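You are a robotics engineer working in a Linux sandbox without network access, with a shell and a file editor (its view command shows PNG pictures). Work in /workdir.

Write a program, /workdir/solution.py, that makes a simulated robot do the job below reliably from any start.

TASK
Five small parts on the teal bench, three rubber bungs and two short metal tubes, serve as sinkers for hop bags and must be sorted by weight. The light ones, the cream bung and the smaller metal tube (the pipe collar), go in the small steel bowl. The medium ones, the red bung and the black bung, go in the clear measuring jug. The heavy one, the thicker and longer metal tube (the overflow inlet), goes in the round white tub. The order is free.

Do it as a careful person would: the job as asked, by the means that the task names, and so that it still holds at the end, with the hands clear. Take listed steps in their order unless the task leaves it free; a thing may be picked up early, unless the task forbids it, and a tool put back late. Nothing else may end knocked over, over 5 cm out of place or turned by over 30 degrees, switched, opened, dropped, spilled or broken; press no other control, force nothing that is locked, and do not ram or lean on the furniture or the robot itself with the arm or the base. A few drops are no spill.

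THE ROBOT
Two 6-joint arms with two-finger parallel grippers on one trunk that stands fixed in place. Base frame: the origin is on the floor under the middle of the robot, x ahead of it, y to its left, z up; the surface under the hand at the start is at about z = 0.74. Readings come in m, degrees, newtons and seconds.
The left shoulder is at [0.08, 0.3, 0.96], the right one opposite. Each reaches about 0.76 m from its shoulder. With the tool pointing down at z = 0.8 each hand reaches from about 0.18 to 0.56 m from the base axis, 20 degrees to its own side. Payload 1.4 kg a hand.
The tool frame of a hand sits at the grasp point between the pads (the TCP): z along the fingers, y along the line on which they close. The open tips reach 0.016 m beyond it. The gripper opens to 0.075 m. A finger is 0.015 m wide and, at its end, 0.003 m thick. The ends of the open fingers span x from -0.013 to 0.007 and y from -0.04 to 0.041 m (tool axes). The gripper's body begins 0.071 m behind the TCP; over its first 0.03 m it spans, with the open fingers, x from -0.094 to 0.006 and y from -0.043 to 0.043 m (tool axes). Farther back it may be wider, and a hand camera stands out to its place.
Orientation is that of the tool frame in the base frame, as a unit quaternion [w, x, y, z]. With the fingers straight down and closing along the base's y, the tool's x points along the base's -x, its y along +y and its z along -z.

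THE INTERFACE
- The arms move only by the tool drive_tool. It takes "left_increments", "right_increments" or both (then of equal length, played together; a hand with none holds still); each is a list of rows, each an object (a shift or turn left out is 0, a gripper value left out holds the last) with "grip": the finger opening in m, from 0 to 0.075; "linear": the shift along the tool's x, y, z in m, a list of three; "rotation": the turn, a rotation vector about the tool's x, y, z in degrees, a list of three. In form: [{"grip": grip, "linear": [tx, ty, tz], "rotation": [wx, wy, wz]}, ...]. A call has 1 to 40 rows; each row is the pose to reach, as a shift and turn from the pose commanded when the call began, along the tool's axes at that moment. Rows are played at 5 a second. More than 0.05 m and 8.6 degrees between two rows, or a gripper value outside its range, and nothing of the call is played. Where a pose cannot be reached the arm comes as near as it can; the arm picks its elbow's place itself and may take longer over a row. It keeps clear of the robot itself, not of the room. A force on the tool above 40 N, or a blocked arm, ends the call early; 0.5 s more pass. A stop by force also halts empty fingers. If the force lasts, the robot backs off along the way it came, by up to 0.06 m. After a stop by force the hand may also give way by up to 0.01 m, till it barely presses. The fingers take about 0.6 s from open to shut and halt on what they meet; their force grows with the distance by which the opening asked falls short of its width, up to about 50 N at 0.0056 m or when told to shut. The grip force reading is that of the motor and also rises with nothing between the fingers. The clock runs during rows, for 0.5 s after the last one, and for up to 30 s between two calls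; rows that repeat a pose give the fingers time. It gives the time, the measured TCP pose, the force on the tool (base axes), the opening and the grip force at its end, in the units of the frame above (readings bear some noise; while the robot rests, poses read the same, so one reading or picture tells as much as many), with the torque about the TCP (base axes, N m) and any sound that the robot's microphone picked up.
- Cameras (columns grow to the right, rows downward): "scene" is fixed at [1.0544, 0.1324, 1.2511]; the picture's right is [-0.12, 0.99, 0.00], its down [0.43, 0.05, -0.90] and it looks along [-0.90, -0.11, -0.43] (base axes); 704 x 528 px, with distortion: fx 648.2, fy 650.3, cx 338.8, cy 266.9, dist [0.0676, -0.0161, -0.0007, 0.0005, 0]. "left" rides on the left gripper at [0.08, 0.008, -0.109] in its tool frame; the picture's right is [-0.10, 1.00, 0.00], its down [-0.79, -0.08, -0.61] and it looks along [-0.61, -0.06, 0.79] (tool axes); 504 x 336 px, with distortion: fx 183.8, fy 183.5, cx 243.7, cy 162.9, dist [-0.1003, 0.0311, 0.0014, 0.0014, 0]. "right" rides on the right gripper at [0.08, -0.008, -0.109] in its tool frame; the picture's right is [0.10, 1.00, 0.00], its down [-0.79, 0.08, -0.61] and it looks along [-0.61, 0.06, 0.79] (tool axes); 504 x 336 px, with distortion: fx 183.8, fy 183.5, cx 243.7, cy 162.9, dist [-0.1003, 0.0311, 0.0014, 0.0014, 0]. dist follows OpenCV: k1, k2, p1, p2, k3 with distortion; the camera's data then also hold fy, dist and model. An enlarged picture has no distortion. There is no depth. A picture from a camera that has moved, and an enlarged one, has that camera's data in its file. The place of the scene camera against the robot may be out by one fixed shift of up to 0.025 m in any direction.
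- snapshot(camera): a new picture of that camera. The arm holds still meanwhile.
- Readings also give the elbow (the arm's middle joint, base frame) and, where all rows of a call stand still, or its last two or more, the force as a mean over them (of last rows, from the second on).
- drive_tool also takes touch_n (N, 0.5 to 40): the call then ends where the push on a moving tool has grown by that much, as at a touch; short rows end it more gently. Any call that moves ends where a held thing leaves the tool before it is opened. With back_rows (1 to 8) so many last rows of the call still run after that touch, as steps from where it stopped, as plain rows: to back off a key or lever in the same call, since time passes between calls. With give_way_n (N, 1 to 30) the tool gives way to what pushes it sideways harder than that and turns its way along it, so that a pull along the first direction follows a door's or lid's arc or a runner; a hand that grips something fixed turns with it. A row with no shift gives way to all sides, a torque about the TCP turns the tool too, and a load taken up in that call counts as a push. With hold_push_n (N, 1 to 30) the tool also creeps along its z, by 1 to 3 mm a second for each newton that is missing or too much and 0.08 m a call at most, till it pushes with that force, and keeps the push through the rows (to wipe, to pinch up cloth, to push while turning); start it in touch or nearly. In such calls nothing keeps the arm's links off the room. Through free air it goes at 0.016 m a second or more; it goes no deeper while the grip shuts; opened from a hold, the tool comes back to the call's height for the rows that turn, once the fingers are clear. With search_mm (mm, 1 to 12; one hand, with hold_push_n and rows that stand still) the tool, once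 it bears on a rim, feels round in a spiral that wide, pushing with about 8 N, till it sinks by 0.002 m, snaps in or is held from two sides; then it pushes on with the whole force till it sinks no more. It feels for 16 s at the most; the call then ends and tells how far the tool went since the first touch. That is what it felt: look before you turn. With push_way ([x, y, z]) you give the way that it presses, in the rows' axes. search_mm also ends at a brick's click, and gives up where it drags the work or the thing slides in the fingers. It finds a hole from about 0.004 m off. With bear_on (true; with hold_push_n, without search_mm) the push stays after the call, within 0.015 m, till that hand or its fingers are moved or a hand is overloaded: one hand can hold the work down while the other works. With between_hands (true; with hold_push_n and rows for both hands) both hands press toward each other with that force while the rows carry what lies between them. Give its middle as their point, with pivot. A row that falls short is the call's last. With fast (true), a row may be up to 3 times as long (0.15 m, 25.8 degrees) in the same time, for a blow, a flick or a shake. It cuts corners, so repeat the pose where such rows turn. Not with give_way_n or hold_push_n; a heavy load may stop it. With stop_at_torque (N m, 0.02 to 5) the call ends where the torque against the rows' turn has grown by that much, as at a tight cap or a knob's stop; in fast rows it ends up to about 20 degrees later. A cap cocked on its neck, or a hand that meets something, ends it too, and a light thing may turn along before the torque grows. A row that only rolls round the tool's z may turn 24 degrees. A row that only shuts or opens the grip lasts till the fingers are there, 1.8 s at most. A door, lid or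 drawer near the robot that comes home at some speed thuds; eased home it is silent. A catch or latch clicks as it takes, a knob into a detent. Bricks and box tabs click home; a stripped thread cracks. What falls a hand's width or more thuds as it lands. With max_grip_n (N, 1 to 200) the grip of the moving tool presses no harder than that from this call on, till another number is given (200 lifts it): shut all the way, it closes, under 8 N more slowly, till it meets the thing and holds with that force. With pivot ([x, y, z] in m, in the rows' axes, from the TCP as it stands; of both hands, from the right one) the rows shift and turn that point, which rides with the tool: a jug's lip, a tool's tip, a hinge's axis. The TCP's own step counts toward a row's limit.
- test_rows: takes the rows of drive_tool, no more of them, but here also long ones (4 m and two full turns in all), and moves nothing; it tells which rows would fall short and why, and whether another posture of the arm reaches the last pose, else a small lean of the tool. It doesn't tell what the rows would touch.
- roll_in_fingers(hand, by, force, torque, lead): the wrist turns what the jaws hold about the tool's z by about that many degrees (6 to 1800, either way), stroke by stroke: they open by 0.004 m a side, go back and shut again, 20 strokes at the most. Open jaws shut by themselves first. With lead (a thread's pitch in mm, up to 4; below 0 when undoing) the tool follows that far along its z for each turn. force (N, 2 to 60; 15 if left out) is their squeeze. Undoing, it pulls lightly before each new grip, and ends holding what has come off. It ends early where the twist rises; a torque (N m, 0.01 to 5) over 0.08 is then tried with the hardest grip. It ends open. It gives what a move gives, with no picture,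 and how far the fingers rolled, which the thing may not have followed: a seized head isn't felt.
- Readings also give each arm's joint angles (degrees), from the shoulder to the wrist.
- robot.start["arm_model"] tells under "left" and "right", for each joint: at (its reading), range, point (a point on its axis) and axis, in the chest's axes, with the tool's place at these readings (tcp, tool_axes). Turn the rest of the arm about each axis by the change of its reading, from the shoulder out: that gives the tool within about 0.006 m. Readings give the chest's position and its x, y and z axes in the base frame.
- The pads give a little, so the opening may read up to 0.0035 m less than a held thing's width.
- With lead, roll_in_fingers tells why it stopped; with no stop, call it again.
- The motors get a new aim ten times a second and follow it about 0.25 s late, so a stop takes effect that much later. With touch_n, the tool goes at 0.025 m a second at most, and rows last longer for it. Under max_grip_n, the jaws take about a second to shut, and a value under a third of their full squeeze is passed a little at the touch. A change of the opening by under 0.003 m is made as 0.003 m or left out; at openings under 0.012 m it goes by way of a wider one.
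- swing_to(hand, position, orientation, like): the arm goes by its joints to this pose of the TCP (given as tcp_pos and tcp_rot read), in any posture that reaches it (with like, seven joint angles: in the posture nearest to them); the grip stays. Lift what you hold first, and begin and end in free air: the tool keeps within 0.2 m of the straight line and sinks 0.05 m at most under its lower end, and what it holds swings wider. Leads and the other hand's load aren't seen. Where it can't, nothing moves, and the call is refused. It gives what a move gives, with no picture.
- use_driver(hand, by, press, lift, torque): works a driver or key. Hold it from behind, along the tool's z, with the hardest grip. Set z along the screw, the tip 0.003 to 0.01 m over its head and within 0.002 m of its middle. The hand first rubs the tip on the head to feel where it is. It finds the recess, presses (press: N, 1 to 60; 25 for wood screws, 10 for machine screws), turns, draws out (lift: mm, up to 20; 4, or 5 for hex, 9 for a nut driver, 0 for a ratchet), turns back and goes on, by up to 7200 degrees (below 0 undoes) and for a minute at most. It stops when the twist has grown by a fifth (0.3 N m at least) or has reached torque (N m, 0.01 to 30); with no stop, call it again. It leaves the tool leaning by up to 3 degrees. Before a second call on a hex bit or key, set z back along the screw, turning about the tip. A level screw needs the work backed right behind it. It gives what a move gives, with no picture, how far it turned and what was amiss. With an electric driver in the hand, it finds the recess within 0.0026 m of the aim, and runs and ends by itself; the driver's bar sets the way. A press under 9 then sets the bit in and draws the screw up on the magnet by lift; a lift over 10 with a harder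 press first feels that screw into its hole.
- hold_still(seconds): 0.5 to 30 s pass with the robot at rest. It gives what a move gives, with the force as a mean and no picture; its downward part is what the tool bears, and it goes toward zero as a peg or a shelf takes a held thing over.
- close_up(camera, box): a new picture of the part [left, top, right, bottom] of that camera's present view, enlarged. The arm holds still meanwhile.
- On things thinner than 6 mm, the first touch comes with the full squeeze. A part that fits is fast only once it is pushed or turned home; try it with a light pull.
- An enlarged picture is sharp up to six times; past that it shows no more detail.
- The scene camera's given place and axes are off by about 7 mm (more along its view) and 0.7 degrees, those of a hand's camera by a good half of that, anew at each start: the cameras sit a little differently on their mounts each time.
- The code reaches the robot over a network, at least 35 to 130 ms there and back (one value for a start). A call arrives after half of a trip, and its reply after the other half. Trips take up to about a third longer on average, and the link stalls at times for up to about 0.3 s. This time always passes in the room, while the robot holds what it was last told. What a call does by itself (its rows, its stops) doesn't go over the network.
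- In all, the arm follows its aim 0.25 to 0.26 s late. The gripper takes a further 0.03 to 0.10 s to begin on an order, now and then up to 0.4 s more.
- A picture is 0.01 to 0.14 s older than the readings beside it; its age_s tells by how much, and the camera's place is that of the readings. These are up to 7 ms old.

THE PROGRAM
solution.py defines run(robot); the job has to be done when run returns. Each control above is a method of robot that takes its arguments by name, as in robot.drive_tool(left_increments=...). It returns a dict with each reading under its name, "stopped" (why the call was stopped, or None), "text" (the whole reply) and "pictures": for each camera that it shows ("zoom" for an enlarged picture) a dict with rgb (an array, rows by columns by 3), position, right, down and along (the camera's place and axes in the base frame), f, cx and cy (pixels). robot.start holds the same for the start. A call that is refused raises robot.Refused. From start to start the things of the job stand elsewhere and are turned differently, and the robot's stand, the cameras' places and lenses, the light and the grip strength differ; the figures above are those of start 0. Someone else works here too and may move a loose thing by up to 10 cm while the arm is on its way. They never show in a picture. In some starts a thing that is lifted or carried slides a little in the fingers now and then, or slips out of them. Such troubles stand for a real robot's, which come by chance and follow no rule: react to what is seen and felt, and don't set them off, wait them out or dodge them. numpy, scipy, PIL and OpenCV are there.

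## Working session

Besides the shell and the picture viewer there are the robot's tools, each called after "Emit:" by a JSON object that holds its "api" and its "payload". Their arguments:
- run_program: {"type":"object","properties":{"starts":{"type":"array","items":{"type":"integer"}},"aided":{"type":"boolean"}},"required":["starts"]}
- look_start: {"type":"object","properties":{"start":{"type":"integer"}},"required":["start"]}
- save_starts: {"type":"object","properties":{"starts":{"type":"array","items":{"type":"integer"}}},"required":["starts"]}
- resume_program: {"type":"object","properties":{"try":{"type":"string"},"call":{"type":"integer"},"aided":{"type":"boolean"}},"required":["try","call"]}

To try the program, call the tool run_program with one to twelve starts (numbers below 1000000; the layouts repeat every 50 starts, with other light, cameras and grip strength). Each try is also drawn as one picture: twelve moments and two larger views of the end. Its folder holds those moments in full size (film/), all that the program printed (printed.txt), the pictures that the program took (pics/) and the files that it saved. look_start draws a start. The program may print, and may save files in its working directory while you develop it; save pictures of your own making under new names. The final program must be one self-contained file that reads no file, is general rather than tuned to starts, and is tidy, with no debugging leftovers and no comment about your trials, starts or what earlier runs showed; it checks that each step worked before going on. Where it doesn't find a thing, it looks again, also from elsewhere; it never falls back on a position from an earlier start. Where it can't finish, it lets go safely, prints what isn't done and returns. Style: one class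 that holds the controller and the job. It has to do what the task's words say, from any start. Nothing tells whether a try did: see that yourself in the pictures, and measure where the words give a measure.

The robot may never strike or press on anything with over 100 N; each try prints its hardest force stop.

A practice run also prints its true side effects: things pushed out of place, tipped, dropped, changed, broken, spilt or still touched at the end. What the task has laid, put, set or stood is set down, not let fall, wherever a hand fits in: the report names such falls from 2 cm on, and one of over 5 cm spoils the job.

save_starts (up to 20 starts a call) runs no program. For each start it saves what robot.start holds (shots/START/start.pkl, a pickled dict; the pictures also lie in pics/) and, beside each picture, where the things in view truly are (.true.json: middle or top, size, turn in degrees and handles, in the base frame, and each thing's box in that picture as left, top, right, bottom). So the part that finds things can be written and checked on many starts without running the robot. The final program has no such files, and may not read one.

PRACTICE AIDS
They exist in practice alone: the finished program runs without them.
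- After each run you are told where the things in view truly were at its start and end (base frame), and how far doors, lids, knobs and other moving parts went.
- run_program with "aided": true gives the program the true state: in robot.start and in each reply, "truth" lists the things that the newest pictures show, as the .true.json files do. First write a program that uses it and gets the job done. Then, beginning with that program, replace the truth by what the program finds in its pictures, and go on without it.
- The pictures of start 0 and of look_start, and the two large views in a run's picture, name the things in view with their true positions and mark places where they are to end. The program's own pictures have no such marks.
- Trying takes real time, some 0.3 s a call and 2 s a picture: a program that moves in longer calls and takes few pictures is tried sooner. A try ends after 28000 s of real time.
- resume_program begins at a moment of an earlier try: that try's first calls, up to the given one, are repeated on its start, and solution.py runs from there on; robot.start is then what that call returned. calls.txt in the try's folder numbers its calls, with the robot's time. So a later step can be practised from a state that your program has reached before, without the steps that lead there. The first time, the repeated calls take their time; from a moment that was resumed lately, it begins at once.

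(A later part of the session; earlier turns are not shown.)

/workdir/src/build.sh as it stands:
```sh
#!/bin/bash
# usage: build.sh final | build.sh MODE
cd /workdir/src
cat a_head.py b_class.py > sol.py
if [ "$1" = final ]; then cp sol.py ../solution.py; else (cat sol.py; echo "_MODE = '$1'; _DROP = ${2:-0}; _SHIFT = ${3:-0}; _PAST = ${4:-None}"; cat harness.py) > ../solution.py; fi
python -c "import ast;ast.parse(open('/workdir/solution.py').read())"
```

```bash
cd /workdir && sed -n 431,900p src/b_class.py
```

```text
        showed something else there."""
        odd = 0.05 * (posture != thing.postures[0])
        if thing.origin is None:
            return odd
        borne, bare, _ = sum(evidence(view, thing, places, posture).sum(-1)
                             for view in self.survey)
        taken = (borne + 0.2) / (borne + bare + 0.2)
        for known in [thing, *self.parts]:
            if known.origin is not None:
                span = max(known.size[2], 2 * known.size[1])
                taken *= np.linalg.norm(places[:, :2] - known.origin, axis=1) > span
        return odd + 0.6 * taken

    def sight(self, arm, thing):
        """Look for a lost thing from above its last place."""
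        distance, bearing = polar(arm, thing.place)
        for short, swing in ((0.03, 0), (0.09, 15 * arm.side), (0.0, -15 * arm.side)):
            spot = arm.foot[:2] + max(0.25, distance - short) * directions(bearing + swing)
            lookout = np.r_[spot, OVERHEAD + 0.02, bearing + swing, 10]
            self.travel(arm, self.within_reach(arm, lookout), OVERHEAD)
            self.look(arm)
            if thing.state == "found":
                return
        raise RuntimeError(f"the {thing.name} is not in sight")

    def tour(self, stride=1):
        """Take the hands round their lookouts, and yield the arm at each one."""
        for arm in sorted(self.arms, key=lambda arm: arm.side * self.pose(arm)[1]):
            self.park(self.other(arm))
            for lookout in self.lookouts(arm)[::stride]:
                if self.attempt(self.travel, arm, self.within_reach(arm, lookout), OVERHEAD):
                    yield arm

    def look_for(self, things):
        """Look from ever new places till none of these things is lost."""
        tour = self.tour()
        while any(thing.state == "lost" for thing in things) and (arm := next(tour, None)):
            self.look(arm)

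    # ------------------------------------------------------------ planning

    def bulk(self, arm, opening=None):
        """Points on the hand and its load, in the tool frame."""
        pieces = hand_pieces(self.opening(arm) if opening is None else opening)
        return np.concatenate(pieces + ([arm.load.points] if arm.load else []))

    def lowest(self, poses, bulk, margin, hollow=None, ignore=None):
        """How low each pose can be taken from above and keep the margin from all things.
        Vessels count as filled, but for the hollow one."""
        if len(poses) > 100:
            return np.concatenate([self.lowest(some, bulk, margin, hollow, ignore)
                                   for some in batches(poses, 100)])
        offsets = bulk @ tool_axes(poses).transpose(0, 2, 1)
        xy = poses[:, None, :2] + offsets[..., :2]
        heights = np.where(xy[..., 0] < PLATFORM_FRONT + margin, PLATFORM_TOP + margin,
                           BENCH + FLOOR_GAP)
        for thing in self.things:
            if thing is ignore or thing.place is None or thing.state == "held":
                continue
            gaps = gap_to(thing, xy) - (0.1 if thing.state == "lost" and not thing.colours else 0)
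            if thing.state == "sorted":
                gaps += margin - 0.001
            near = gaps < margin + (HANDLE_REACH - thing.size[1] if thing is self.jug else 0)
            radii = gaps[near] + thing.size[1]
            tops = np.full(len(radii), tallness(thing) + margin)
            if thing is self.jug:
                x, y = (xy[near] - thing.place[:2]).T
                bearings = np.rint(np.degrees(np.arctan2(y, x)) / 5).astype(int)
                angles = thing.handle[np.array([bearings, bearings + 36]) % 72]
                off_handle, off_spout = radii * np.sin(np.radians(np.minimum(90, angles)))
                tops *= ((gaps[near] < margin) | (off_handle < 0.012 + margin)
                         | ((off_spout < 0.02 + margin) & (radii < SPOUT_REACH + margin)))
            if thing is hollow:
                inside = radii + margin < thing.hollow[0][-1]
                tops[inside] = np.interp(radii[inside] + margin, *thing.hollow) + FLOOR_GAP
            heights[near] = np.maximum(heights[near], BENCH + tops)
        return (heights - offsets[..., 2]).max(1)

    def clear_heights(self, poses, bulk):
        return self.lowest(poses, bulk, TRAVEL_MARGIN) + 0.015

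    @staticmethod
    def within_reach(arm, pose):
        """The pose, leaned outward and drawn in as little as the arm needs to reach it."""
        bearing = polar(arm, pose)[1]
        changes = sorted(product(range(0, 45, 3), (0, 0.5, 1), (0, 0.03, 0.06, 0.1, 0.15)),
                         key=lambda change: np.dot(change, (1, 30, 500)))
        poses = pose + [(*-draw * directions(bearing), 0, swing * (bearing - pose[3]), lean)
                        for lean, swing, draw in changes]
        return poses[joints_for(arm, poses)[1].argmax()]

    def routes(self, arm, goal, cruise):
        """Arcs round the arm's foot to the goal, each as low as is clear; the best first."""
        start, bulk = self.pose(arm), self.bulk(arm)
        along = np.linspace(0, 1, 25)[:, None]
        ends = [np.r_[polar(arm, pose), pose[3:]] for pose in (start, goal)]
        routes = []
        for bend, lean in product((0, -0.05, -0.1, -0.15, 0.05), (0, 15, 30)):
            arc = (1 - along) * ends[0] + along * ends[1]
            arc += np.sin(np.pi * along) * [bend, 0, 0, lean]
            path = np.c_[arm.foot[:2] + arc[:, :1] * directions(arc[:, 1]), 0 * along, arc[:, 2:]]
            steps = np.diff(path * [1, 1, 0, 0.001, 0.001], axis=0)
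            way = np.r_[0, np.cumsum(np.linalg.norm(steps, axis=1))]
            ramps = np.minimum(start[2] + 2 * way, goal[2] + 2 * (way[-1] - way))
            heights = np.maximum(np.minimum(cruise, ramps), self.clear_heights(path, bulk))
            heights[[0, -1]] = np.maximum(heights[[0, -1]], [start[2], goal[2]])
            heights = (heights - 1.5 * np.abs(way - way[:, None])).max(1)
            path[:, 2] = np.minimum(np.maximum.accumulate(heights),
                                    np.maximum.accumulate(heights[::-1])[::-1])
            cost = way[-1] + 2 * path[:, 2].max() + abs(bend) + 0.002 * lean
            for vessel in self.vessels.values():
                if arm.load and vessel.name != arm.load.part.goal and vessel.place is not None:
                    cost += 8 * way[-1] * np.mean(gap_to(vessel, path[:, :2]) < 0.03)
            routes.append((cost, np.r_[np.linspace(start, path[0], 5)[1:-1], path,
                                       np.linspace(path[-1], goal, 5)[1:]]))
        return [path for _, path in sorted(routes, key=lambda route: route[0])]

    def choose(self, arm, poses, hovers, openings, costs, earlier, ask):
        """The cheapest pose that the arm can come down to from its hover height, or None.
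        An earlier choice is kept unless another is clearly better."""
        if earlier:
            costs = costs + np.minimum(1.5, np.abs(poses - earlier.pose) @ [60, 60, 0, 0.1, 0.1])
        feasible = np.flatnonzero(np.isfinite(costs))
        if not len(feasible):
            return None
        poses, tops = poses[feasible], poses[feasible]
        tops[:, 2] = hovers[feasible]
        costs = costs[feasible] + np.maximum(strain(arm, poses),
                                             strain(arm, tops + [0, 0, 0.01, 0, 0]))
        # Room to spare toward the robot's body is worth a little extra cost.
        tries = sorted((costs[k] - 400 * spare, k, spare)
                       for k, spare in product(np.flatnonzero(np.isfinite(costs)), (0.006, 0)))
        for _, k, spare in tries[:60]:
            way_down = np.linspace(tops[k], poses[k] - [spare, 0, spare, 0, 0], 4)
            if not ask or self.allowed(arm, way_down):
                return SimpleNamespace(pose=poses[k], hover=tops[k], cost=costs[k],
                                       opening=openings[feasible[k]])
        return None

    def plan_grasp(self, arm, part, pitch, earlier=None, ask=True):
        """A grasp with room all round, near this pitch and near the arm's own heading."""
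        bearing = polar(arm, part.place)[1]
        aim = solid(part, part.place[None], part.posture)[0][0]
        lying = part.posture == "lying"
        if lying:
            headings = part.place[2] + np.arange(-720, 720, 15 if part.postures is BUNG else 180)
        else:
            headings = np.arange(-165, 180, 15)
            aim[2] += part.size[2] / 2 * (part.posture == "upright")
        headings = headings[(np.abs(headings - bearing) < 110) & (np.abs(headings) < 170)]
        pitches = np.array([-25, -15, -8, 0, 10, 20, 30, 38, 44, 50, 55])
        options = []
        for heading, gap in product(headings, (0.013, 0.007)):
            width = np.ptp(skin(part)[:, :2] @ directions(heading + 90))
            opening = min(WIDE_OPEN, width + 2 * gap)
            bulk = np.concatenate(hand_pieces(opening))
            poses = np.array([(0, 0, 0, heading, lean) for lean in pitches], float)
            axes = tool_axes(poses)
            poses[:, :3] = aim - axes @ [-0.003, 0, -0.005]
            sunk = np.maximum(0, BENCH + FLOOR_GAP - poses[:, 2] - (axes[:, 2] @ bulk.T).min(1))
            poses[:, :3] += axes[:, :, 2] * (sunk / axes[:, 2, 2])[:, None]
            room = sum(self.lowest(poses, bulk, margin, ignore=part) < poses[:, 2] + 1e-4
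                       for margin in (0.0005, 0.003, 0.006, 0.010, 0.016))
            askew = np.sin(np.radians(2 * (heading - part.place[2]))) ** 2 * lying
            costs = (np.array([np.inf, 12, 5, 2, 0.7, 0])[room] + 2 * (gap < 0.01) + 8 * askew
                     + np.abs(pitches - pitch) / 30 + 0.2 * np.maximum(0, pitches - 40)
                     + abs(heading - bearing) / 90)
            hovers = np.maximum(poses[:, 2] + 0.05, self.clear_heights(poses, bulk))
            options.append((poses, hovers, np.full(len(poses), opening), costs))
        return self.choose(arm, *map(np.concatenate, zip(*options)), earlier, ask)

    def plan_release(self, arm, vessel, earlier=None):
        """The pose from which the load has the least way to fall into the vessel."""
        load = arm.load
        opening = min(WIDE_OPEN, load.width + 0.009)
        bulk = self.bulk(arm, opening)
        shallow = vessel.size[2] < 0.06
        first = shallow and sum(part.goal == vessel.name and part.state != "sorted"
                                for part in self.parts) > 1
        bearing = polar(arm, vessel.place)[1]
        grid = np.array(list(product(
            np.arange(-0.024, 0.025, 0.012 if shallow else 0.004),
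            np.arange(-0.028, 0.029, 0.004) if shallow else [0],
            15 * round(bearing / 15) + np.arange(-45, 46, 15), np.arange(0, 56, 5))))
        poses = np.c_[np.zeros((len(grid), 3)), grid[:, 2:]]
        axes = tool_axes(poses)
        spots = grid[:, :1] * directions(grid[:, 2]) + grid[:, 1:2] * directions(grid[:, 2] + 90)
        middles = axes @ load.points.mean(0)
        poses[:, :2] = vessel.place[:2] + spots - middles[:, :2]
        poses[:, 2] = self.lowest(poses, bulk, vessel.margin, hollow=vessel)
        cargo = poses[:, None, :3] + load.points @ axes.transpose(0, 2, 1)
        within = gap_to(vessel, cargo[..., :2]).max(1) < -0.003 - vessel.margin
        costs = (100 * (poses[:, 2] + middles[:, 2]) + np.abs(grid[:, 2] - bearing) / 90
                 + np.abs(grid[:, 3] - load.pitch) / (20 if shallow else 100)
                 + 15 * np.linalg.norm(spots, axis=1)
                 + 150 * first * np.abs(np.abs(grid[:, 1]) - 0.016))
        costs[~within] = np.inf
        return self.choose(arm, poses, self.clear_heights(poses, bulk),
                           np.full(len(poses), opening), costs, earlier, True)

    def plan_rest(self, arm, wish, earlier=None):
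        """A pose that sets the load down on free bench near the wished point."""
        load = arm.load
        opening = min(WIDE_OPEN, load.width + 0.012)
        bulk = self.bulk(arm, opening)
        spots = wish + np.mgrid[-0.12:0.121:0.02, -0.12:0.121:0.02].reshape(2, -1).T
        poses = np.array([(*spot, 0, polar(arm, spot)[1], load.pitch) for spot in spots])
        poses[:, 2] = self.lowest(poses, bulk, 0.01)
        points = np.dstack([spots[:, None] + 0.04 * directions(np.arange(0, 360, 30)),
                            np.full((len(spots), 12), BENCH)])
        bare = np.any([labels_at(view, project(view, points)) == TEAL for view in self.views], 0)
        cramped = self.lowest(poses, bulk, 0.03) > poses[:, 2] + 0.005
        costs = (200 * poses[:, 2] + 20 * np.linalg.norm(spots - wish, axis=1)
                 + 3 * cramped + 20 * (1 - bare.mean(1)))
        return self.choose(arm, poses, self.clear_heights(poses, bulk) + 0.02,
                           np.full(len(poses), opening), costs, earlier, True)

    @staticmethod
    def reaching_pitch(arm, vessel):
        """The pitch at which the arm best reaches over the vessel, or None."""
        distance, bearing = polar(arm, vessel.place)
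        spot = arm.foot[:2] + (distance - 0.005) * directions(bearing)
        poses = np.array([(*spot, BENCH + vessel.size[2] + 0.075, bearing, pitch)
                          for pitch in range(0, 56, 5)])
        costs = strain(arm, poses) + poses[:, 4] / 50
        return poses[costs.argmin(), 4] if np.isfinite(costs.min()) else None

    def choose_arm(self, part, vessel):
        """The arm for a part, its grasp and the pitch that suits the vessel."""
        options = []
        for arm in self.arms:
            need = self.reaching_pitch(arm, vessel)
            pitch = 15 if need is None or vessel is self.jug else max(need, 15)
            grasp = self.plan_grasp(arm, part, pitch, ask=False)
            if grasp:
                cost = grasp.cost + (20 if need is None else need / 20 + 0.3 * max(0, need - 45))
                options.append((cost, arm, grasp, pitch))
        if not options:
            raise RuntimeError(f"no hand can get at the {part.name}")
        return min(options, key=lambda option: option[0])[1:]

    # ------------------------------------------------------------ the job

    def approach(self, arm, thing, planner):
        """Come down to the planner's pose, looking and planning anew at every stage."""
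        plan, lowered, missed = None, False, np.inf
        for _ in range(8):
            view = self.look(arm)
            if thing and arm.load and not any(view is proof for proof in thing.views):
                self.look(self.other(arm))
            if thing and thing.state == "lost":
                if np.linalg.norm(thing.place[:2] - missed) < 0.005:
                    thing.state = "found"  # It was missed here before, and yet was there.
                else:
                    missed = thing.place[:2].copy()
                    self.sight(arm, thing)
            plan = planner(plan)
            if plan is None:
                raise RuntimeError(f"the {arm.name} hand finds no room")
            off = self.pose(arm) - plan.pose
            leeway = 0.015 if not lowered else 0.01 if arm.load else 0.006
            astray = np.linalg.norm(off[:2]) > leeway or np.abs(off[3:]).max() > 4
            if lowered and not astray:
                return plan, off[2]
            lowered = not astray and self.pose(arm)[2] < plan.hover[2] + 0.03
            if not lowered:
                self.rise(arm)
            if not arm.load and abs(self.opening(arm) - plan.opening) > 0.003:
                self.grip(arm, plan.opening)
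            if lowered:
                self.descend(arm, plan.pose)
            else:
                self.travel(arm, plan.hover)
        raise RuntimeError(f"the {arm.name} hand doesn't get to its place")

    def pick(self, arm, part, grasp, pitch):
        """Grasp the part, check by the opening that the fingers have it, and lift it."""
        self.park(self.other(arm))
        self.rise(arm)
        self.grip(arm, WIDE_OPEN)
        overhead = self.within_reach(arm, np.r_[grasp.hover[:2], max(OVERHEAD, grasp.hover[2]),
                                                grasp.hover[3:]])
        self.travel(arm, overhead, OVERHEAD)
        plan, above = self.approach(arm, part, lambda old: self.plan_grasp(arm, part, pitch, old))
        if above > 0.006:
            raise RuntimeError(f"something keeps the hand off the {part.name}")
        self.grip(arm, 0)
        (tcp,), (tool,) = true_tool(arm, self.joints(arm), arm.errors)
        points = (skin(part) - tcp) @ tool
        points[:, 1] -= points[:, 1].mean()
        width = np.ptp(points[:, 1])
        if not 0.6 * width < self.opening(arm) < width + 0.006:
            self.grip(arm, plan.opening)
            part.state, part.views = "lost", []
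            raise RuntimeError(f"the fingers missed the {part.name}")
        arm.load = SimpleNamespace(part=part, points=points, width=width, pitch=plan.pose[4],
                                   heading=plan.pose[3])
        part.state = "held"
        self.rise(arm, 0.04)

    def unload(self, arm, state):
        """Note that the load has left the hand, and where."""
        part = arm.load.part
        yaw = part.place[2] + self.pose(arm)[3] - arm.load.heading
        part.state, part.place, part.views = state, np.r_[self.load_middle(arm)[:2], yaw], []
        arm.load = None
        return part

    def let_go(self, arm, opening, state):
        self.unload(arm, state)
        self.grip(arm, opening)
        self.rise(arm, 0.04)

    def put_in(self, arm, vessel):
        """Lower the load as far into the vessel as the hand fits, let go and look."""
        part = arm.load.part
        plan, above = self.approach(arm, vessel, lambda old: self.plan_release(arm, vessel, old))
        inside = self.load_middle(arm)[2] < BENCH + vessel.size[2] + 0.005
        if above > (0.035 if inside else 0.004):
            vessel.state, vessel.views = "lost", []
            raise RuntimeError(f"something keeps the hand out of the {vessel.name}")
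        self.grip(arm, 0)
        self.let_go(arm, plan.opening, "sorted")
        self.check_sorted(part, [self.look(arm)], 0.15)

    def put_down(self, arm, wish):
        """Set the load on free bench near the wished point."""
        plan, _ = self.approach(arm, None, lambda old: self.plan_rest(arm, wish, old))
        self.let_go(arm, plan.opening, "lost")
        self.look(arm)

    def put_down_here(self, arm):
        """The last resort: lower the load onto whatever is under it."""
        goal = self.pose(arm)
        goal[2] = self.lowest(goal[None], self.bulk(arm), 0)[0]
        self.descend(arm, goal)
        self.let_go(arm, min(WIDE_OPEN, arm.load.width + 0.012), "lost")

    def free_hands(self):
        """Set what a hand still holds back down, and take the hands up."""
        for arm in self.arms:
            self.rise(arm)
            if arm.load:
                self.put_down(arm, arm.load.part.place[:2])

    def sort(self, part):
        """One try to get a part into its vessel, or else to where the other arm can take it."""
        vessel = self.vessels[part.goal]
        self.free_hands()
        self.look_for([part, *self.vessels.values()])
        if vessel.state == "lost":
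            raise RuntimeError(f"the {vessel.name} is nowhere to be seen")
        if part.state == "lost":
            if part.place is None or gap_to(vessel, part.place[:2]) > 0:
                raise RuntimeError(f"the {part.name} is nowhere to be seen")
            print(f"The {part.name} left the hand over the {vessel.name} and isn't on the bench.")
            part.state = "sorted"
            return
        arm, grasp, pitch = self.choose_arm(part, vessel)
        self.pick(arm, part, grasp, pitch)
        if self.reaching_pitch(arm, vessel) is None:
            self.put_down(arm, np.array(BETWEEN_ARMS))
        else:
            self.put_in(arm, vessel)

    def check_sorted(self, part, views, within):
        """A part that these views show on the bench has to be sorted again."""
        if self.locate(part, views, within, 0.65):
            raise RuntimeError(f"the {part.name} lies outside the {part.goal}")

    def inspect(self):
        """Look the bench over once more: no part may be left on it."""
        views = [self.look(arm) for arm in self.tour(2)]
        for part in self.parts:
            self.check_sorted(part, views, None)

    def attempt(self, step, *arguments):
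        """Run a step and tell whether it worked."""
        try:
            step(*arguments)
            return True
        except (RuntimeError, self.robot.Refused) as setback:
            print(f"Setback: {setback}.")
            return False

    def unsorted(self):
        return [part for part in self.parts if part.state != "sorted"]

    def work(self):
        """Sort all parts, with a few tries for each, and end with the hands empty and clear."""
        self.calibrate()
        for _ in range(3):
            for part in self.unsorted():
                for _ in range(3):
                    if part.state != "sorted":
                        self.attempt(self.sort, part)
            if not self.unsorted() and self.attempt(self.inspect):
                break
        self.attempt(self.free_hands)
        for arm in self.arms:
            if arm.load:
                self.attempt(self.put_down_here, arm)
            self.attempt(self.park, arm)
        for part in self.unsorted():
            print(f"Not done: the {part.name} is not in the {part.goal}.")


def run(robot):
    Sorter(robot).work()
```

```bash
cd /workdir && src/build.sh final && wc -l solution.py && awk 'length>99' solution.py | wc -l && grep -n -i -E "truth|debug|trial|_MODE|harness|open\(|pickle|imwrite|\.save|start [0-9]|earlier run" solution.py; tail -5 solution.py; python -m pyflakes solution.py 2>&1 | head; cp solution.py dev/final_037.py; md5sum solution.py; cat src/verify.py
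```

```text
1295 solution.py
0
539:        model, picture = self.reading["arm_model"][name], self.reading["pictures"][name]
            print(f"Not done: the {part.name} is not in the {part.goal}.")


def run(robot):
    Sorter(robot).work()
python3.13: No module named pyflakes
14bda0905db94dcdfdd2957e0701a406  solution.py
"""Montage for unaided runs: the jug in the last film frame and in late hand pictures, and the tub."""
import sys,glob,json,re,numpy as np,cv2
def proj(c,p):
    l=np.array([c['right'],c['down'],c['along']])@(np.array(p)-c['position']); x,y=l[:2]/l[2]; r=x*x+y*y; k=c.get('dist',[0]*5); s=1+k[0]*r+k[1]*r*r
    return np.array([x*s*c['f']+c['cx'],y*s*c.get('fy',c['f'])+c['cy']]),l[2]
def crop(im,uv,h,label,n=250):
    M=np.array([[n/2/h,0,n/2-uv[0]*n/2/h],[0,n/2/h,n/2-uv[1]*n/2/h]]); t=cv2.warpAffine(im,M,(n,n),flags=cv2.INTER_CUBIC)
    g=t.astype(float); lo,hi=np.percentile(g[g.sum(2)>0],[1,99]); t=np.uint8(np.clip((g-lo)/(hi-lo),0,1)*255)
    cv2.putText(t,label,(4,20),0,0.6,(0,255,255),2); return t
rows=[]
for a in sys.argv[1:]:
    d,jx,jy,tx,ty=a.split(','); jug=[float(jx),float(jy),0.78]; tub=[float(tx),float(ty),0.757]
    d=f'/workdir/runs/{d}'; c=json.load(open(d+'/pics/000_scene.json')); im=cv2.imread(sorted(glob.glob(d+'/film/*'))[-1])
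    k=400/528; uv,z=proj(c,jug); T=[crop(im,uv*k+[53.3,0],k*0.085*c['f']/z,d.split('start')[1])]
    fs=sorted(glob.glob(d+'/pics/*_right.json')+glob.glob(d+'/pics/*_left.json'))
    cand=[]
    for f in fs[-7:]:
        c=json.load(open(f)); uv,z=proj(c,jug)
        if z>0 and 15<uv[0]<490 and 15<uv[1]<320: cand.append((np.linalg.norm(np.subtract(c['position'],jug)),f,uv,z,c))
    for _,f,uv,z,c in sorted(cand,key=lambda x:x[0])[:3]: T.append(crop(cv2.imread(f[:-4]+'png'),uv,0.11*c['f']/z,f.split('/')[-1][:-5]))
    T+=[T[0]*0]*(4-len(T)); best=None
    for i,f in enumerate(fs):
        c=json.load(open(f)); v=np.array(c['position'])-tub; uv,z=proj(c,tub)
        if z>0 and 0<uv[0]<504 and 0<uv[1]<336 and np.hypot(*v[:2])/v[2]<0.9 and v[2]>0.12 and i>len(fs)*0.5: best=(f,uv,z,c)
    if best: f,uv,z,c=best; T.append(crop(cv2.imread(f[:-4]+'png'),uv,0.11*c['f']/z,f.split('/')[-1][:-5]))
    else: T.append(T[0]*0)
    rows.append(np.hstack(T))
for i in range(0,len(rows),5): cv2.imwrite(f'/tmp/v{i//5}.png',np.vstack(rows[i:i+5]))
```

Emit:
{"api": "run_program", "payload": {"starts": [40,41,42,43,44,45,46,47,48,49], "aided": false}}

```text
start 40: the program ran to its end; ended at 344 s after 283 calls; force stops 0; side effects: none; picture: runs/037_start40/film.png
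truly, at the start (base frame, m): pipe collar middle [0.41, 0.27, 0.749], turned -90.0 degrees; weighing bowl middle [0.471, 0.376, 0.763], turned 7.0 degrees; rubber bung middle [0.318, 0.093, 0.754], turned -116.0 degrees; rubber bung middle [0.38, -0.068, 0.754], turned -150.0 degrees; measuring jug middle [0.621, 0.071, 0.812], turned 178.0 degrees; rubber bung middle [0.382, 0.017, 0.754], turned 4.0 degrees; overflow inlet middle [0.4, -0.14, 0.753], turned -90.0 degrees; grist tub middle [0.549, -0.19, 0.783], turned 74.0 degrees; teaspoon middle [0.57, -0.47, 0.747], turned -85.0 degrees; yeast glass middle [0.695, -0.31, 0.79], turned -90.0 degrees; lid middle [0.725, -0.11, 0.829], turned -83.0 degrees; hop jar middle [0.725, -0.11, 0.786], turned -83.0 degrees; crown cap middle [0.74, -0.5, 0.743], turned -90.0 degrees; lid middle [0.65, -0.64, 0.859], turned -102.0 degrees; grain scoop middle [0.765, 0.13, 0.761], turned -87.0 degrees; malt jar middle [0.65, -0.64, 0.801], turned -102.0 degrees
truly, at the end (base frame, m): pipe collar middle [0.476, 0.356, 0.756], turned -74.0 degrees; weighing bowl middle [0.471, 0.376, 0.763], turned 7.0 degrees; rubber bung middle [0.465, 0.391, 0.761], turned -56.0 degrees; measuring jug middle [0.622, 0.071, 0.812], turned 178.0 degrees; overflow inlet middle [0.538, -0.194, 0.757], turned -74.0 degrees; grist tub middle [0.549, -0.19, 0.783], turned 74.0 degrees; teaspoon middle [0.57, -0.47, 0.747], turned -85.0 degrees; left bench drawer middle [0.45, 0.26, 0.628], slid to 0.0 (shut 0.0, open 0.34); right bench drawer middle [0.45, -0.64, 0.628], slid to 0.0 (shut 0.0, open 0.34); middle bench drawer middle [0.45, -0.19, 0.628], slid to 0.0 (shut 0.0, open 0.34); lid middle [0.65, -0.64, 0.859], turned -102.0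 degrees
truly, parts that move: middle bench drawer slides from 0 (shut) to 340 (open) mm: 0 at the start, 0 to 0 on the way, 0 at the end; left bench drawer slides from 0 (shut) to 340 (open) mm: 0 at the start, 0 to 0 on the way, 0 at the end; right bench drawer slides from 0 (shut) to 340 (open) mm: 0 at the start, 0 to 0 on the way, 0 at the end; kitchen scale tare button slides from 0 (shut) to 2 (open) mm: -0 at the start, -0 to -0 on the way, -0 at the end

start 41: the program ran to its end; ended at 364 s after 301 calls; force stops 0; side effects: none; picture: runs/037_start41/film.png
truly, at the start (base frame, m): pipe collar middle [0.41, 0.27, 0.749], turned -90.0 degrees; weighing bowl middle [0.576, 0.416, 0.763], turned 102.0 degrees; rubber bung middle [0.413, 0.188, 0.754], turned 124.0 degrees; rubber bung middle [0.402, -0.003, 0.754], turned 159.0 degrees; measuring jug middle [0.573, 0.041, 0.812], turned -5.0 degrees; rubber bung middle [0.305, 0.023, 0.754], turned -173.0 degrees; overflow inlet middle [0.4, -0.14, 0.753], turned -90.0 degrees; grist tub middle [0.549, -0.194, 0.783], turned 86.0 degrees; teaspoon middle [0.57, -0.47, 0.747], turned -85.0 degrees; yeast glass middle [0.695, -0.31, 0.79], turned -90.0 degrees; lid middle [0.725, -0.11, 0.829], turned -83.0 degrees; hop jar middle [0.725, -0.11, 0.786], turned -83.0 degrees; crown cap middle [0.74, -0.44, 0.743], turned -90.0 degrees; crown cap middle [0.74, -0.5, 0.743], turned -90.0 degrees; brew kettle plug middle [0.46, 0.585, 0.6], turned -180.0 degrees; lid middle [0.65, -0.64, 0.859], turned -102.0 degrees
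truly, at the end (base frame, m): pipe collar middle [0.582, 0.398, 0.756], turned -74.0 degrees; weighing bowl middle [0.576, 0.416, 0.763], turned 102.0 degrees; rubber bung middle [0.572, 0.432, 0.761], turned 154.0 degrees; measuring jug middle [0.576, 0.038, 0.812], turned -5.0 degrees; overflow inlet middle [0.549, -0.195, 0.757], turned -75.0 degrees; grist tub middle [0.549, -0.194, 0.783], turned 86.0 degrees; teaspoon middle [0.57, -0.47, 0.747], turned -85.0 degrees; left bench drawer middle [0.45, 0.26, 0.628], slid to 0.0 (shut 0.0, open 0.34); right bench drawer middle [0.45, -0.64, 0.628], slid to 0.0 (shut 0.0, open 0.34); middle bench drawer middle [0.45, -0.19, 0.628], slid to 0.0 (shut 0.0, open 0.34); brew kettle plug middle [0.46, 0.585, 0.6], turned -180.0 degrees; lid middle [0.65, -0.64, 0.859], turned -102.0 degrees
truly, parts that move: middle bench drawer slides from 0 (shut) to 340 (open) mm: 0 at the start, 0 to 0 on the way, 0 at the end; left bench drawer slides from 0 (shut) to 340 (open) mm: 0 at the start, 0 to 0 on the way, 0 at the end; kitchen scale tare button slides from 0 (shut) to 2 (open) mm: -0 at the start, -0 to -0 on the way, -0 at the end; right bench drawer slides from 0 (shut) to 340 (open) mm: 0 at the start, 0 to 0 on the way, 0 at the end

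start 42: the program ran to its end; ended at 335 s after 276 calls; force stops 0; side effects: none; picture: runs/037_start42/film.png
truly, at the start (base frame, m): pipe collar middle [0.36, 0.22, 0.749], turned -90.0 degrees; weighing bowl middle [0.426, 0.34, 0.763], turned 119.0 degrees; rubber bung middle [0.329, 0.099, 0.754], turned -3.0 degrees; rubber bung middle [0.253, -0.14, 0.754], turned -45.0 degrees; measuring jug middle [0.5, 0.009, 0.812], turned -176.0 degrees; rubber bung middle [0.272, 0.016, 0.754], turned -138.0 degrees; overflow inlet middle [0.35, -0.19, 0.753], turned -90.0 degrees; grist tub middle [0.514, -0.234, 0.783], turned 96.0 degrees; yeast glass middle [0.645, -0.36, 0.79], turned -90.0 degrees; teaspoon middle [0.52, -0.52, 0.747], turned -85.0 degrees; lid middle [0.675, -0.16, 0.829], turned -83.0 degrees; hop jar middle [0.675, -0.16, 0.786], turned -83.0 degrees; kitchen scale tare button middle [0.764, -0.175, 0.759], slid to -0.0 (shut 0.0, open 0.002); grain scoop middle [0.715, 0.08, 0.761], turned -87.0 degrees; lid middle [0.6, -0.69, 0.859], turned -102.0 degrees; malt jar middle [0.6, -0.69, 0.801], turned -102.0 degrees
truly, at the end (base frame, m): pipe collar middle [0.425, 0.357, 0.756], turned -92.0 degrees; weighing bowl middle [0.426, 0.34, 0.763], turned 119.0 degrees; rubber bung middle [0.424, 0.324, 0.761], turned 27.0 degrees; measuring jug middle [0.503, 0.06, 0.812], turned -176.0 degrees; grist tub middle [0.514, -0.234, 0.783], turned 96.0 degrees; teaspoon middle [0.52, -0.52, 0.747], turned -85.0 degrees; middle bench drawer middle [0.4, -0.24, 0.628], slid to 0.0 (shut 0.0, open 0.34); yeast glass middle [0.645, -0.36, 0.79], turned -90.0 degrees; lid middle [0.6, -0.69, 0.859], turned -102.0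 degrees; malt jar middle [0.6, -0.69, 0.801], turned -102.0 degrees
truly, parts that move: kitchen scale tare button slides from 0 (shut) to 2 (open) mm: -0 at the start, -0 to -0 on the way, -0 at the end; left bench drawer slides from 0 (shut) to 340 (open) mm: 0 at the start, 0 to 0 on the way, 0 at the end; middle bench drawer slides from 0 (shut) to 340 (open) mm: 0 at the start, 0 to 0 on the way, 0 at the end

start 43: the program ran to its end; ended at 342 s after 286 calls; force stops 0; side effects: none; picture: runs/037_start43/film.png
truly, at the start (base frame, m): pipe collar middle [0.41, 0.17, 0.749], turned -90.0 degrees; weighing bowl middle [0.552, 0.241, 0.763], turned 89.0 degrees; rubber bung middle [0.336, 0.033, 0.754], turned 170.0 degrees; rubber bung middle [0.325, -0.22, 0.754], turned 93.0 degrees; measuring jug middle [0.566, -0.051, 0.812], turned 74.0 degrees; rubber bung middle [0.363, -0.101, 0.754], turned 58.0 degrees; overflow inlet middle [0.4, -0.24, 0.753], turned -90.0 degrees; grist tub middle [0.559, -0.262, 0.783], turned -71.0 degrees; yeast glass middle [0.695, -0.41, 0.79], turned -90.0 degrees; lid middle [0.725, -0.21, 0.829], turned -83.0 degrees; hop jar middle [0.725, -0.21, 0.786], turned -83.0 degrees; teaspoon middle [0.57, -0.57, 0.747], turned -85.0 degrees; kitchen scale tare button middle [0.814, -0.225, 0.759], slid to -0.0 (shut 0.0, open 0.002)
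truly, at the end (base frame, m): pipe collar middle [0.548, 0.223, 0.756], turned -102.0 degrees; weighing bowl middle [0.552, 0.241, 0.763], turned 89.0 degrees; rubber bung middle [0.553, 0.256, 0.761], turned -145.0 degrees; measuring jug middle [0.571, -0.048, 0.812], turned 75.0 degrees; grist tub middle [0.559, -0.262, 0.783], turned -71.0 degrees; middle bench drawer middle [0.45, -0.29, 0.628], slid to 0.0 (shut 0.0, open 0.34); teaspoon middle [0.57, -0.57, 0.747], turned -85.0 degrees; left bench drawer middle [0.45, 0.16, 0.628], slid to 0.0 (shut 0.0, open 0.34); yeast glass middle [0.695, -0.41, 0.79], turned -90.0 degrees
truly, parts that move: kitchen scale tare button slides from 0 (shut) to 2 (open) mm: -0 at the start, -0 to -0 on the way, -0 at the end; middle bench drawer slides from 0 (shut) to 340 (open) mm: 0 at the start, 0 to 0 on the way, 0 at the end; left bench drawer slides from 0 (shut) to 340 (open) mm: 0 at the start, 0 to 0 on the way, 0 at the end

start 44: the program ran to its end; ended at 343 s after 284 calls; force stops 0; side effects: none; picture: runs/037_start44/film.png
truly, at the start (base frame, m): pipe collar middle [0.36, 0.27, 0.749], turned -90.0 degrees; weighing bowl middle [0.539, 0.397, 0.763], turned -153.0 degrees; rubber bung middle [0.273, 0.132, 0.754], turned -176.0 degrees; rubber bung middle [0.357, -0.067, 0.754], turned 106.0 degrees; measuring jug middle [0.549, -0.003, 0.812], turned 80.0 degrees; rubber bung middle [0.403, 0.062, 0.754], turned -161.0 degrees; overflow inlet middle [0.35, -0.14, 0.753], turned -90.0 degrees; grist tub middle [0.497, -0.212, 0.783], turned -109.0 degrees; left bench drawer middle [0.4, 0.26, 0.628], slid to 0.0 (shut 0.0, open 0.34); teaspoon middle [0.52, -0.47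, 0.747], turned -85.0 degrees; yeast glass middle [0.645, -0.31, 0.79], turned -90.0 degrees; middle bench drawer middle [0.4, -0.19, 0.628], slid to 0.0 (shut 0.0, open 0.34); lid middle [0.675, -0.11, 0.829], turned -83.0 degrees; hop jar middle [0.675, -0.11, 0.786], turned -83.0 degrees; grain scoop middle [0.715, 0.13, 0.761], turned -87.0 degrees; lid middle [0.6, -0.64, 0.859], turned -102.0 degrees
truly, at the end (base frame, m): pipe collar middle [0.544, 0.378, 0.756], turned -72.0 degrees; weighing bowl middle [0.539, 0.397, 0.763], turned -153.0 degrees; rubber bung middle [0.537, 0.412, 0.761], turned -116.0 degrees; measuring jug middle [0.553, -0.001, 0.812], turned 81.0 degrees; overflow inlet middle [0.497, -0.214, 0.757], turned -75.0 degrees; grist tub middle [0.497, -0.212, 0.783], turned -109.0 degrees; teaspoon middle [0.52, -0.47, 0.747], turned -85.0 degrees; left bench drawer middle [0.4, 0.26, 0.628], slid to 0.0 (shut 0.0, open 0.34); lid middle [0.6, -0.64, 0.859], turned -102.0 degrees; yeast glass middle [0.645, -0.31, 0.79], turned -90.0 degrees; middle bench drawer middle [0.4, -0.19, 0.628], slid to 0.0 (shut 0.0, open 0.34); malt jar middle [0.6, -0.64, 0.801], turned -102.0 degrees
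truly, parts that move: left bench drawer slides from 0 (shut) to 340 (open) mm: 0 at the start, 0 to 0 on the way, 0 at the end; middle bench drawer slides from 0 (shut) to 340 (open) mm: 0 at the start, 0 to 0 on the way, 0 at the end; kitchen scale tare button slides from 0 (shut) to 2 (open) mm: -0 at the start, -0 to -0 on the way, -0 at the end; dial turns from 0 (shut) to 355 (open) degrees: 0 at the start, 0 to 0 on the way, 0 at the end

start 45: the program ran to its end; ended at 353 s after 296 calls; force stops 0; side effects: none; picture: runs/037_start45/film.png
truly, at the start (base frame, m): pipe collar middle [0.41, 0.22, 0.749], turned -90.0 degrees; weighing bowl middle [0.537, 0.173, 0.763], turned 60.0 degrees; rubber bung middle [0.383, 0.127, 0.754], turned -86.0 degrees; rubber bung middle [0.471, -0.091, 0.754], turned -7.0 degrees; measuring jug middle [0.625, 0.01, 0.812], turned 0.0 degrees; rubber bung middle [0.493, -0.002, 0.754], turned -104.0 degrees; overflow inlet middle [0.4, -0.19, 0.753], turned -90.0 degrees; grist tub middle [0.585, -0.142, 0.783], turned 89.0 degrees; yeast glass middle [0.695, -0.36, 0.79], turned -90.0 degrees; teaspoon middle [0.57, -0.52, 0.747], turned -85.0 degrees; lid middle [0.725, -0.16, 0.829], turned -83.0 degrees; hop jar middle [0.725, -0.16, 0.786], turned -83.0 degrees; crown cap middle [0.74, -0.49, 0.743], turned -90.0 degrees; crown cap middle [0.74, -0.55, 0.743], turned -90.0 degrees; grain scoop middle [0.765, 0.08, 0.761], turned -87.0 degrees
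truly, at the end (base frame, m): pipe collar middle [0.542, 0.191, 0.756], turned -106.0 degrees; weighing bowl middle [0.537, 0.173, 0.763], turned 60.0 degrees; rubber bung middle [0.534, 0.155, 0.761], turned -71.0 degrees; measuring jug middle [0.625, 0.01, 0.812], turned 0.0 degrees; grist tub middle [0.585, -0.142, 0.783], turned 89.0 degrees; teaspoon middle [0.57, -0.52, 0.747], turned -85.0 degrees; middle bench drawer middle [0.45, -0.24, 0.628], slid to 0.0 (shut 0.0, open 0.34); left bench drawer middle [0.45, 0.21, 0.628], slid to 0.0 (shut 0.0, open 0.34); yeast glass middle [0.695, -0.36, 0.79], turned -90.0 degrees
truly, parts that move: middle bench drawer slides from 0 (shut) to 340 (open) mm: 0 at the start, 0 to 0 on the way, 0 at the end; left bench drawer slides from 0 (shut) to 340 (open) mm: 0 at the start, 0 to 0 on the way, 0 at the end

start 46: the program ran to its end; ended at 319 s after 294 calls; force stops 0; side effects: none; picture: runs/037_start46/film.png
truly, at the start (base frame, m): pipe collar middle [0.31, 0.22, 0.749], turned -90.0 degrees; weighing bowl middle [0.499, 0.373, 0.763], turned -86.0 degrees; rubber bung middle [0.206, 0.167, 0.754], turned 160.0 degrees; rubber bung middle [0.397, -0.015, 0.754], turned -81.0 degrees; measuring jug middle [0.522, 0.088, 0.812], turned 80.0 degrees; rubber bung middle [0.243, 0.077, 0.754], turned 50.0 degrees; overflow inlet middle [0.3, -0.19, 0.753], turned -90.0 degrees; grist tub middle [0.441, -0.236, 0.783], turned 8.0 degrees; yeast glass middle [0.595, -0.36, 0.79], turned -90.0 degrees; lid middle [0.625, -0.16, 0.829], turned -83.0 degrees; teaspoon middle [0.47, -0.52, 0.747], turned -85.0 degrees; grain scoop middle [0.665, 0.08, 0.761], turned -87.0 degrees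; grain bowl middle [0.779, 0.351, 0.79], turned -75.0 degrees; beer bottle middle [0.78, -0.43, 0.853], turned -67.0 degrees; lid middle [0.55, -0.69, 0.859], turned -102.0 degrees; malt jar middle [0.55, -0.69, 0.801], turned -102.0 degrees
truly, at the end (base frame, m): pipe collar middle [0.491, 0.384, 0.756], turned -60.0 degrees; weighing bowl middle [0.499, 0.373, 0.763], turned -86.0 degrees; rubber bung middle [0.503, 0.36, 0.761], turned 175.0 degrees; rubber bung middle [0.537, 0.06, 0.786], turned -52.0 degrees; measuring jug middle [0.524, 0.087, 0.812], turned 80.0 degrees; rubber bung middle [0.54, 0.062, 0.758], turned 63.0 degrees; overflow inlet middle [0.3, -0.19, 0.753], turned -90.0 degrees; grist tub middle [0.441, -0.236, 0.783], turned 8.0 degrees; teaspoon middle [0.47, -0.52, 0.747], turned -85.0 degrees; yeast glass middle [0.595, -0.36, 0.79], turned -90.0 degrees; lid middle [0.55, -0.69, 0.859], turned -102.0 degrees; malt jar middle [0.55, -0.69, 0.801], turned -102.0 degrees; crown cap middle [0.64, -0.49, 0.743], turned -90.0 degrees; lid middle [0.625, -0.16, 0.829], turned -83.0 degrees
truly, parts that move: kitchen scale tare button slides from 0 (shut) to 2 (open) mm: -0 at the start, -0 to -0 on the way, -0 at the end; dial turns from 0 (shut) to 355 (open) degrees: 0 at the start, 0 to 0 on the way, 0 at the end
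Setback: the right hand finds no room.
Setback: the right hand finds no room.
Setback: the right hand finds no room.
Setback: the right hand finds no room.
Setback: the right hand finds no room.
Setback: the right hand finds no room.
Setback: the right hand finds no room.
Setback: the right hand finds no room.
Setback: the right hand finds no room.
Not done: the overflow inlet is not in the white tub.

start 47: the program ran to its end; ended at 334 s after 293 calls; force stops 0; side effects: none; picture: runs/037_start47/film.png
truly, at the start (base frame, m): pipe collar middle [0.36, 0.22, 0.749], turned -90.0 degrees; weighing bowl middle [0.443, 0.32, 0.763], turned -84.0 degrees; rubber bung middle [0.262, 0.14, 0.754], turned -97.0 degrees; rubber bung middle [0.252, -0.083, 0.754], turned 26.0 degrees; measuring jug middle [0.518, 0.051, 0.812], turned 17.0 degrees; rubber bung middle [0.349, -0.062, 0.754], turned -157.0 degrees; overflow inlet middle [0.35, -0.19, 0.753], turned -90.0 degrees; grist tub middle [0.504, -0.182, 0.783], turned -117.0 degrees; left bench drawer middle [0.4, 0.21, 0.628], slid to 0.0 (shut 0.0, open 0.34); yeast glass middle [0.645, -0.36, 0.79], turned -90.0 degrees; teaspoon middle [0.52, -0.52, 0.747], turned -85.0 degrees; lid middle [0.675, -0.16, 0.829], turned -83.0 degrees; hop jar middle [0.675, -0.16, 0.786], turned -83.0 degrees; crown cap middle [0.69, -0.55, 0.743], turned -90.0 degrees; grain scoop middle [0.715, 0.08, 0.761], turned -87.0 degrees; kitchen scale tare button middle [0.764, -0.175, 0.759], slid to -0.0 (shut 0.0, open 0.002)
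truly, at the end (base frame, m): pipe collar middle [0.443, 0.338, 0.756], turned -93.0 degrees; weighing bowl middle [0.443, 0.32, 0.763], turned -84.0 degrees; rubber bung middle [0.442, 0.303, 0.761], turned -38.0 degrees; measuring jug middle [0.518, 0.051, 0.812], turned 17.0 degrees; overflow inlet middle [0.507, -0.182, 0.757], turned -75.0 degrees; grist tub middle [0.504, -0.182, 0.783], turned -118.0 degrees; teaspoon middle [0.52, -0.52, 0.747], turned -85.0 degrees; middle bench drawer middle [0.4, -0.24, 0.628], slid to 0.0 (shut 0.0, open 0.34); left bench drawer middle [0.4, 0.21, 0.628], slid to 0.0 (shut 0.0, open 0.34); yeast glass middle [0.645, -0.36, 0.79], turned -90.0 degrees; lid middle [0.6, -0.69, 0.859], turned -102.0 degrees
truly, parts that move: left bench drawer slides from 0 (shut) to 340 (open) mm: 0 at the start, 0 to 0 on the way, 0 at the end; kitchen scale tare button slides from 0 (shut) to 2 (open) mm: -0 at the start, -0 to -0 on the way, -0 at the end; middle bench drawer slides from 0 (shut) to 340 (open) mm: 0 at the start, 0 to 0 on the way, 0 at the end

start 48: the program ran to its end; ended at 343 s after 283 calls; force stops 0; side effects: none; picture: runs/037_start48/film.png
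truly, at the start (base frame, m): pipe collar middle [0.36, 0.22, 0.749], turned -90.0 degrees; weighing bowl middle [0.572, 0.316, 0.763], turned 152.0 degrees; rubber bung middle [0.367, 0.085, 0.754], turned 52.0 degrees; rubber bung middle [0.266, -0.128, 0.754], turned 52.0 degrees; measuring jug middle [0.548, 0.111, 0.812], turned 110.0 degrees; rubber bung middle [0.362, 0.008, 0.754], turned -45.0 degrees; overflow inlet middle [0.35, -0.19, 0.753], turned -90.0 degrees; grist tub middle [0.507, -0.193, 0.783], turned 166.0 degrees; yeast glass middle [0.645, -0.36, 0.79], turned -90.0 degrees; teaspoon middle [0.52, -0.52, 0.747], turned -85.0 degrees; lid middle [0.675, -0.16, 0.829], turned -83.0 degrees; hop jar middle [0.675, -0.16, 0.786], turned -83.0 degrees; crown cap middle [0.69, -0.49, 0.743], turned -90.0 degrees; grain scoop middle [0.715, 0.08, 0.761], turned -87.0 degrees; kitchen scale tare button middle [0.764, -0.175, 0.759], slid to -0.0 (shut 0.0, open 0.002); crown cap middle [0.69, -0.55, 0.743], turned -90.0 degrees
truly, at the end (base frame, m): pipe collar middle [0.571, 0.337, 0.756], turned -90.0 degrees; weighing bowl middle [0.572, 0.316, 0.763], turned 152.0 degrees; rubber bung middle [0.573, 0.299, 0.761], turned 112.0 degrees; measuring jug middle [0.475, 0.171, 0.812], turned 109.0 degrees; overflow inlet middle [0.507, -0.196, 0.757], turned -75.0 degrees; grist tub middle [0.507, -0.193, 0.783], turned 166.0 degrees; teaspoon middle [0.52, -0.52, 0.747], turned -85.0 degrees; middle bench drawer middle [0.4, -0.24, 0.628], slid to 0.0 (shut 0.0, open 0.34); yeast glass middle [0.645, -0.36, 0.79], turned -90.0 degrees; lid middle [0.6, -0.69, 0.859], turned -102.0 degrees; malt jar middle [0.6, -0.69, 0.801], turned -102.0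 degrees
truly, parts that move: kitchen scale tare button slides from 0 (shut) to 2 (open) mm: -0 at the start, -0 to -0 on the way, -0 at the end; middle bench drawer slides from 0 (shut) to 340 (open) mm: 0 at the start, 0 to 0 on the way, 0 at the end

start 49: the program ran to its end; ended at 334 s after 283 calls; force stops 0; side effects: none; picture: runs/037_start49/film.png
truly, at the start (base frame, m): pipe collar middle [0.41, 0.17, 0.749], turned -90.0 degrees; weighing bowl middle [0.582, 0.293, 0.763], turned -56.0 degrees; rubber bung middle [0.483, 0.045, 0.754], turned -103.0 degrees; rubber bung middle [0.351, -0.171, 0.754], turned 98.0 degrees; measuring jug middle [0.625, -0.04, 0.812], turned 0.0 degrees; rubber bung middle [0.477, -0.047, 0.754], turned 151.0 degrees; overflow inlet middle [0.4, -0.24, 0.753], turned -90.0 degrees; grist tub middle [0.58, -0.245, 0.783], turned -97.0 degrees; yeast glass middle [0.695, -0.41, 0.79], turned -90.0 degrees; lid middle [0.725, -0.21, 0.829], turned -83.0 degrees; hop jar middle [0.725, -0.21, 0.786], turned -83.0 degrees; teaspoon middle [0.57, -0.57, 0.747], turned -85.0 degrees; crown cap middle [0.74, -0.54, 0.743], turned -90.0 degrees; kitchen scale tare button middle [0.814, -0.225, 0.759], slid to -0.0 (shut 0.0, open 0.002)
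truly, at the end (base frame, m): pipe collar middle [0.581, 0.31, 0.756], turned -92.0 degrees; weighing bowl middle [0.582, 0.293, 0.763], turned -56.0 degrees; rubber bung middle [0.582, 0.276, 0.761], turned -73.0 degrees; measuring jug middle [0.63, -0.039, 0.812], turned -1.0 degrees; grist tub middle [0.58, -0.245, 0.783], turned -97.0 degrees; middle bench drawer middle [0.45, -0.29, 0.628], slid to 0.0 (shut 0.0, open 0.34); teaspoon middle [0.57, -0.57, 0.747], turned -85.0 degrees; yeast glass middle [0.695, -0.41, 0.79], turned -90.0 degrees; left bench drawer middle [0.45, 0.16, 0.628], slid to 0.0 (shut 0.0, open 0.34)
truly, parts that move: kitchen scale tare button slides from 0 (shut) to 2 (open) mm: -0 at the start, -0 to -0 on the way, -0 at the end; middle bench drawer slides from 0 (shut) to 340 (open) mm: 0 at the start, 0 to 0 on the way, 0 at the end; left bench drawer slides from 0 (shut) to 340 (open) mm: 0 at the start, 0 to 0 on the way, 0 at the end
```

```bash
cd /workdir && export OMP_NUM_THREADS=1 OPENBLAS_NUM_THREADS=1 && python src/verify.py 037_start40,.622,.071,.549,-.19 037_start41,.576,.038,.549,-.194 037_start42,.503,.06,.514,-.234 037_start43,.571,-.048,.559,-.262 037_start44,.553,0,.497,-.212 037_start45,.625,.01,.585,-.142 037_start46,.524,.087,.441,-.236 037_start47,.518,.051,.504,-.182 037_start48,.475,.171,.507,-.193 037_start49,.63,-.039,.58,-.245; ls runs/037_start46; cut -c1-220 runs/037_start46/calls.txt | sed -n 100,200p
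```

```text
calls.txt
film
film.png
pics
printed.txt
solution.py
100 138.4 s snapshot
101 138.9 s test_rows
102 141.2 s drive_tool
103 142.8 s drive_tool
104 142.9 s snapshot
105 143.6 s snapshot
106 145.8 s test_rows
107 146.0 s test_rows
108 150.0 s drive_tool
109 150.1 s snapshot
110 152.2 s test_rows
111 153.2 s drive_tool
112 154.2 s drive_tool
113 155.3 s drive_tool
114 156.3 s drive_tool
115 157.3 s drive_tool
116 158.4 s drive_tool
117 159.4 s drive_tool
118 159.5 s snapshot
119 161.5 s test_rows
120 162.7 s drive_tool
121 163.9 s drive_tool
122 165.4 s drive_tool
123 165.5 s snapshot
124 167.2 s drive_tool
125 167.4 s test_rows
126 171.0 s drive_tool
127 172.2 s drive_tool
128 172.4 s test_rows
129 176.1 s drive_tool
130 176.2 s snapshot
131 177.0 s test_rows
132 177.1 s test_rows
133 177.2 s test_rows
134 177.3 s test_rows
135 178.6 s drive_tool
136 178.8 s test_rows
137 179.8 s drive_tool
138 179.9 s snapshot
139 180.7 s test_rows
140 180.8 s test_rows
141 180.9 s test_rows
142 181.0 s test_rows
143 182.3 s drive_tool
144 182.5 s test_rows
145 183.5 s drive_tool
146 183.6 s snapshot
147 184.5 s test_rows
148 184.6 s test_rows
149 184.7 s test_rows
150 184.8 s test_rows
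151 185.5 s test_rows
152 189.1 s drive_tool
153 190.8 s drive_tool
154 190.9 s test_rows
155 195.6 s drive_tool
156 195.7 s snapshot
157 196.6 s test_rows
158 196.8 s test_rows
159 196.9 s test_rows
160 197.0 s test_rows
161 200.1 s drive_tool
162 200.2 s snapshot
163 201.0 s test_rows
164 202.0 s drive_tool
165 203.1 s drive_tool
166 204.1 s drive_tool
167 205.1 s drive_tool
168 206.1 s drive_tool
169 207.2 s drive_tool
170 207.3 s snapshot
171 208.1 s test_rows
172 210.3 s drive_tool
173 211.8 s drive_tool
174 212.0 s snapshot
175 212.5 s snapshot
176 213.8 s test_rows
177 213.9 s test_rows
178 219.0 s drive_tool
179 219.1 s snapshot
180 220.1 s test_rows
181 221.1 s drive_tool
182 222.2 s drive_tool
183 223.2 s drive_tool
184 224.2 s drive_tool
185 225.2 s drive_tool
186 226.3 s drive_tool
187 227.3 s drive_tool
188 228.3 s drive_tool
189 229.4 s drive_tool
190 229.5 s snapshot
191 230.5 s test_rows
192 231.7 s drive_tool
193 233.1 s drive_tool
194 234.8 s drive_tool
195 234.9 s snapshot
196 236.6 s drive_tool
197 238.6 s drive_tool
198 238.8 s test_rows
199 241.0 s drive_tool
200 241.1 s snapshot
```

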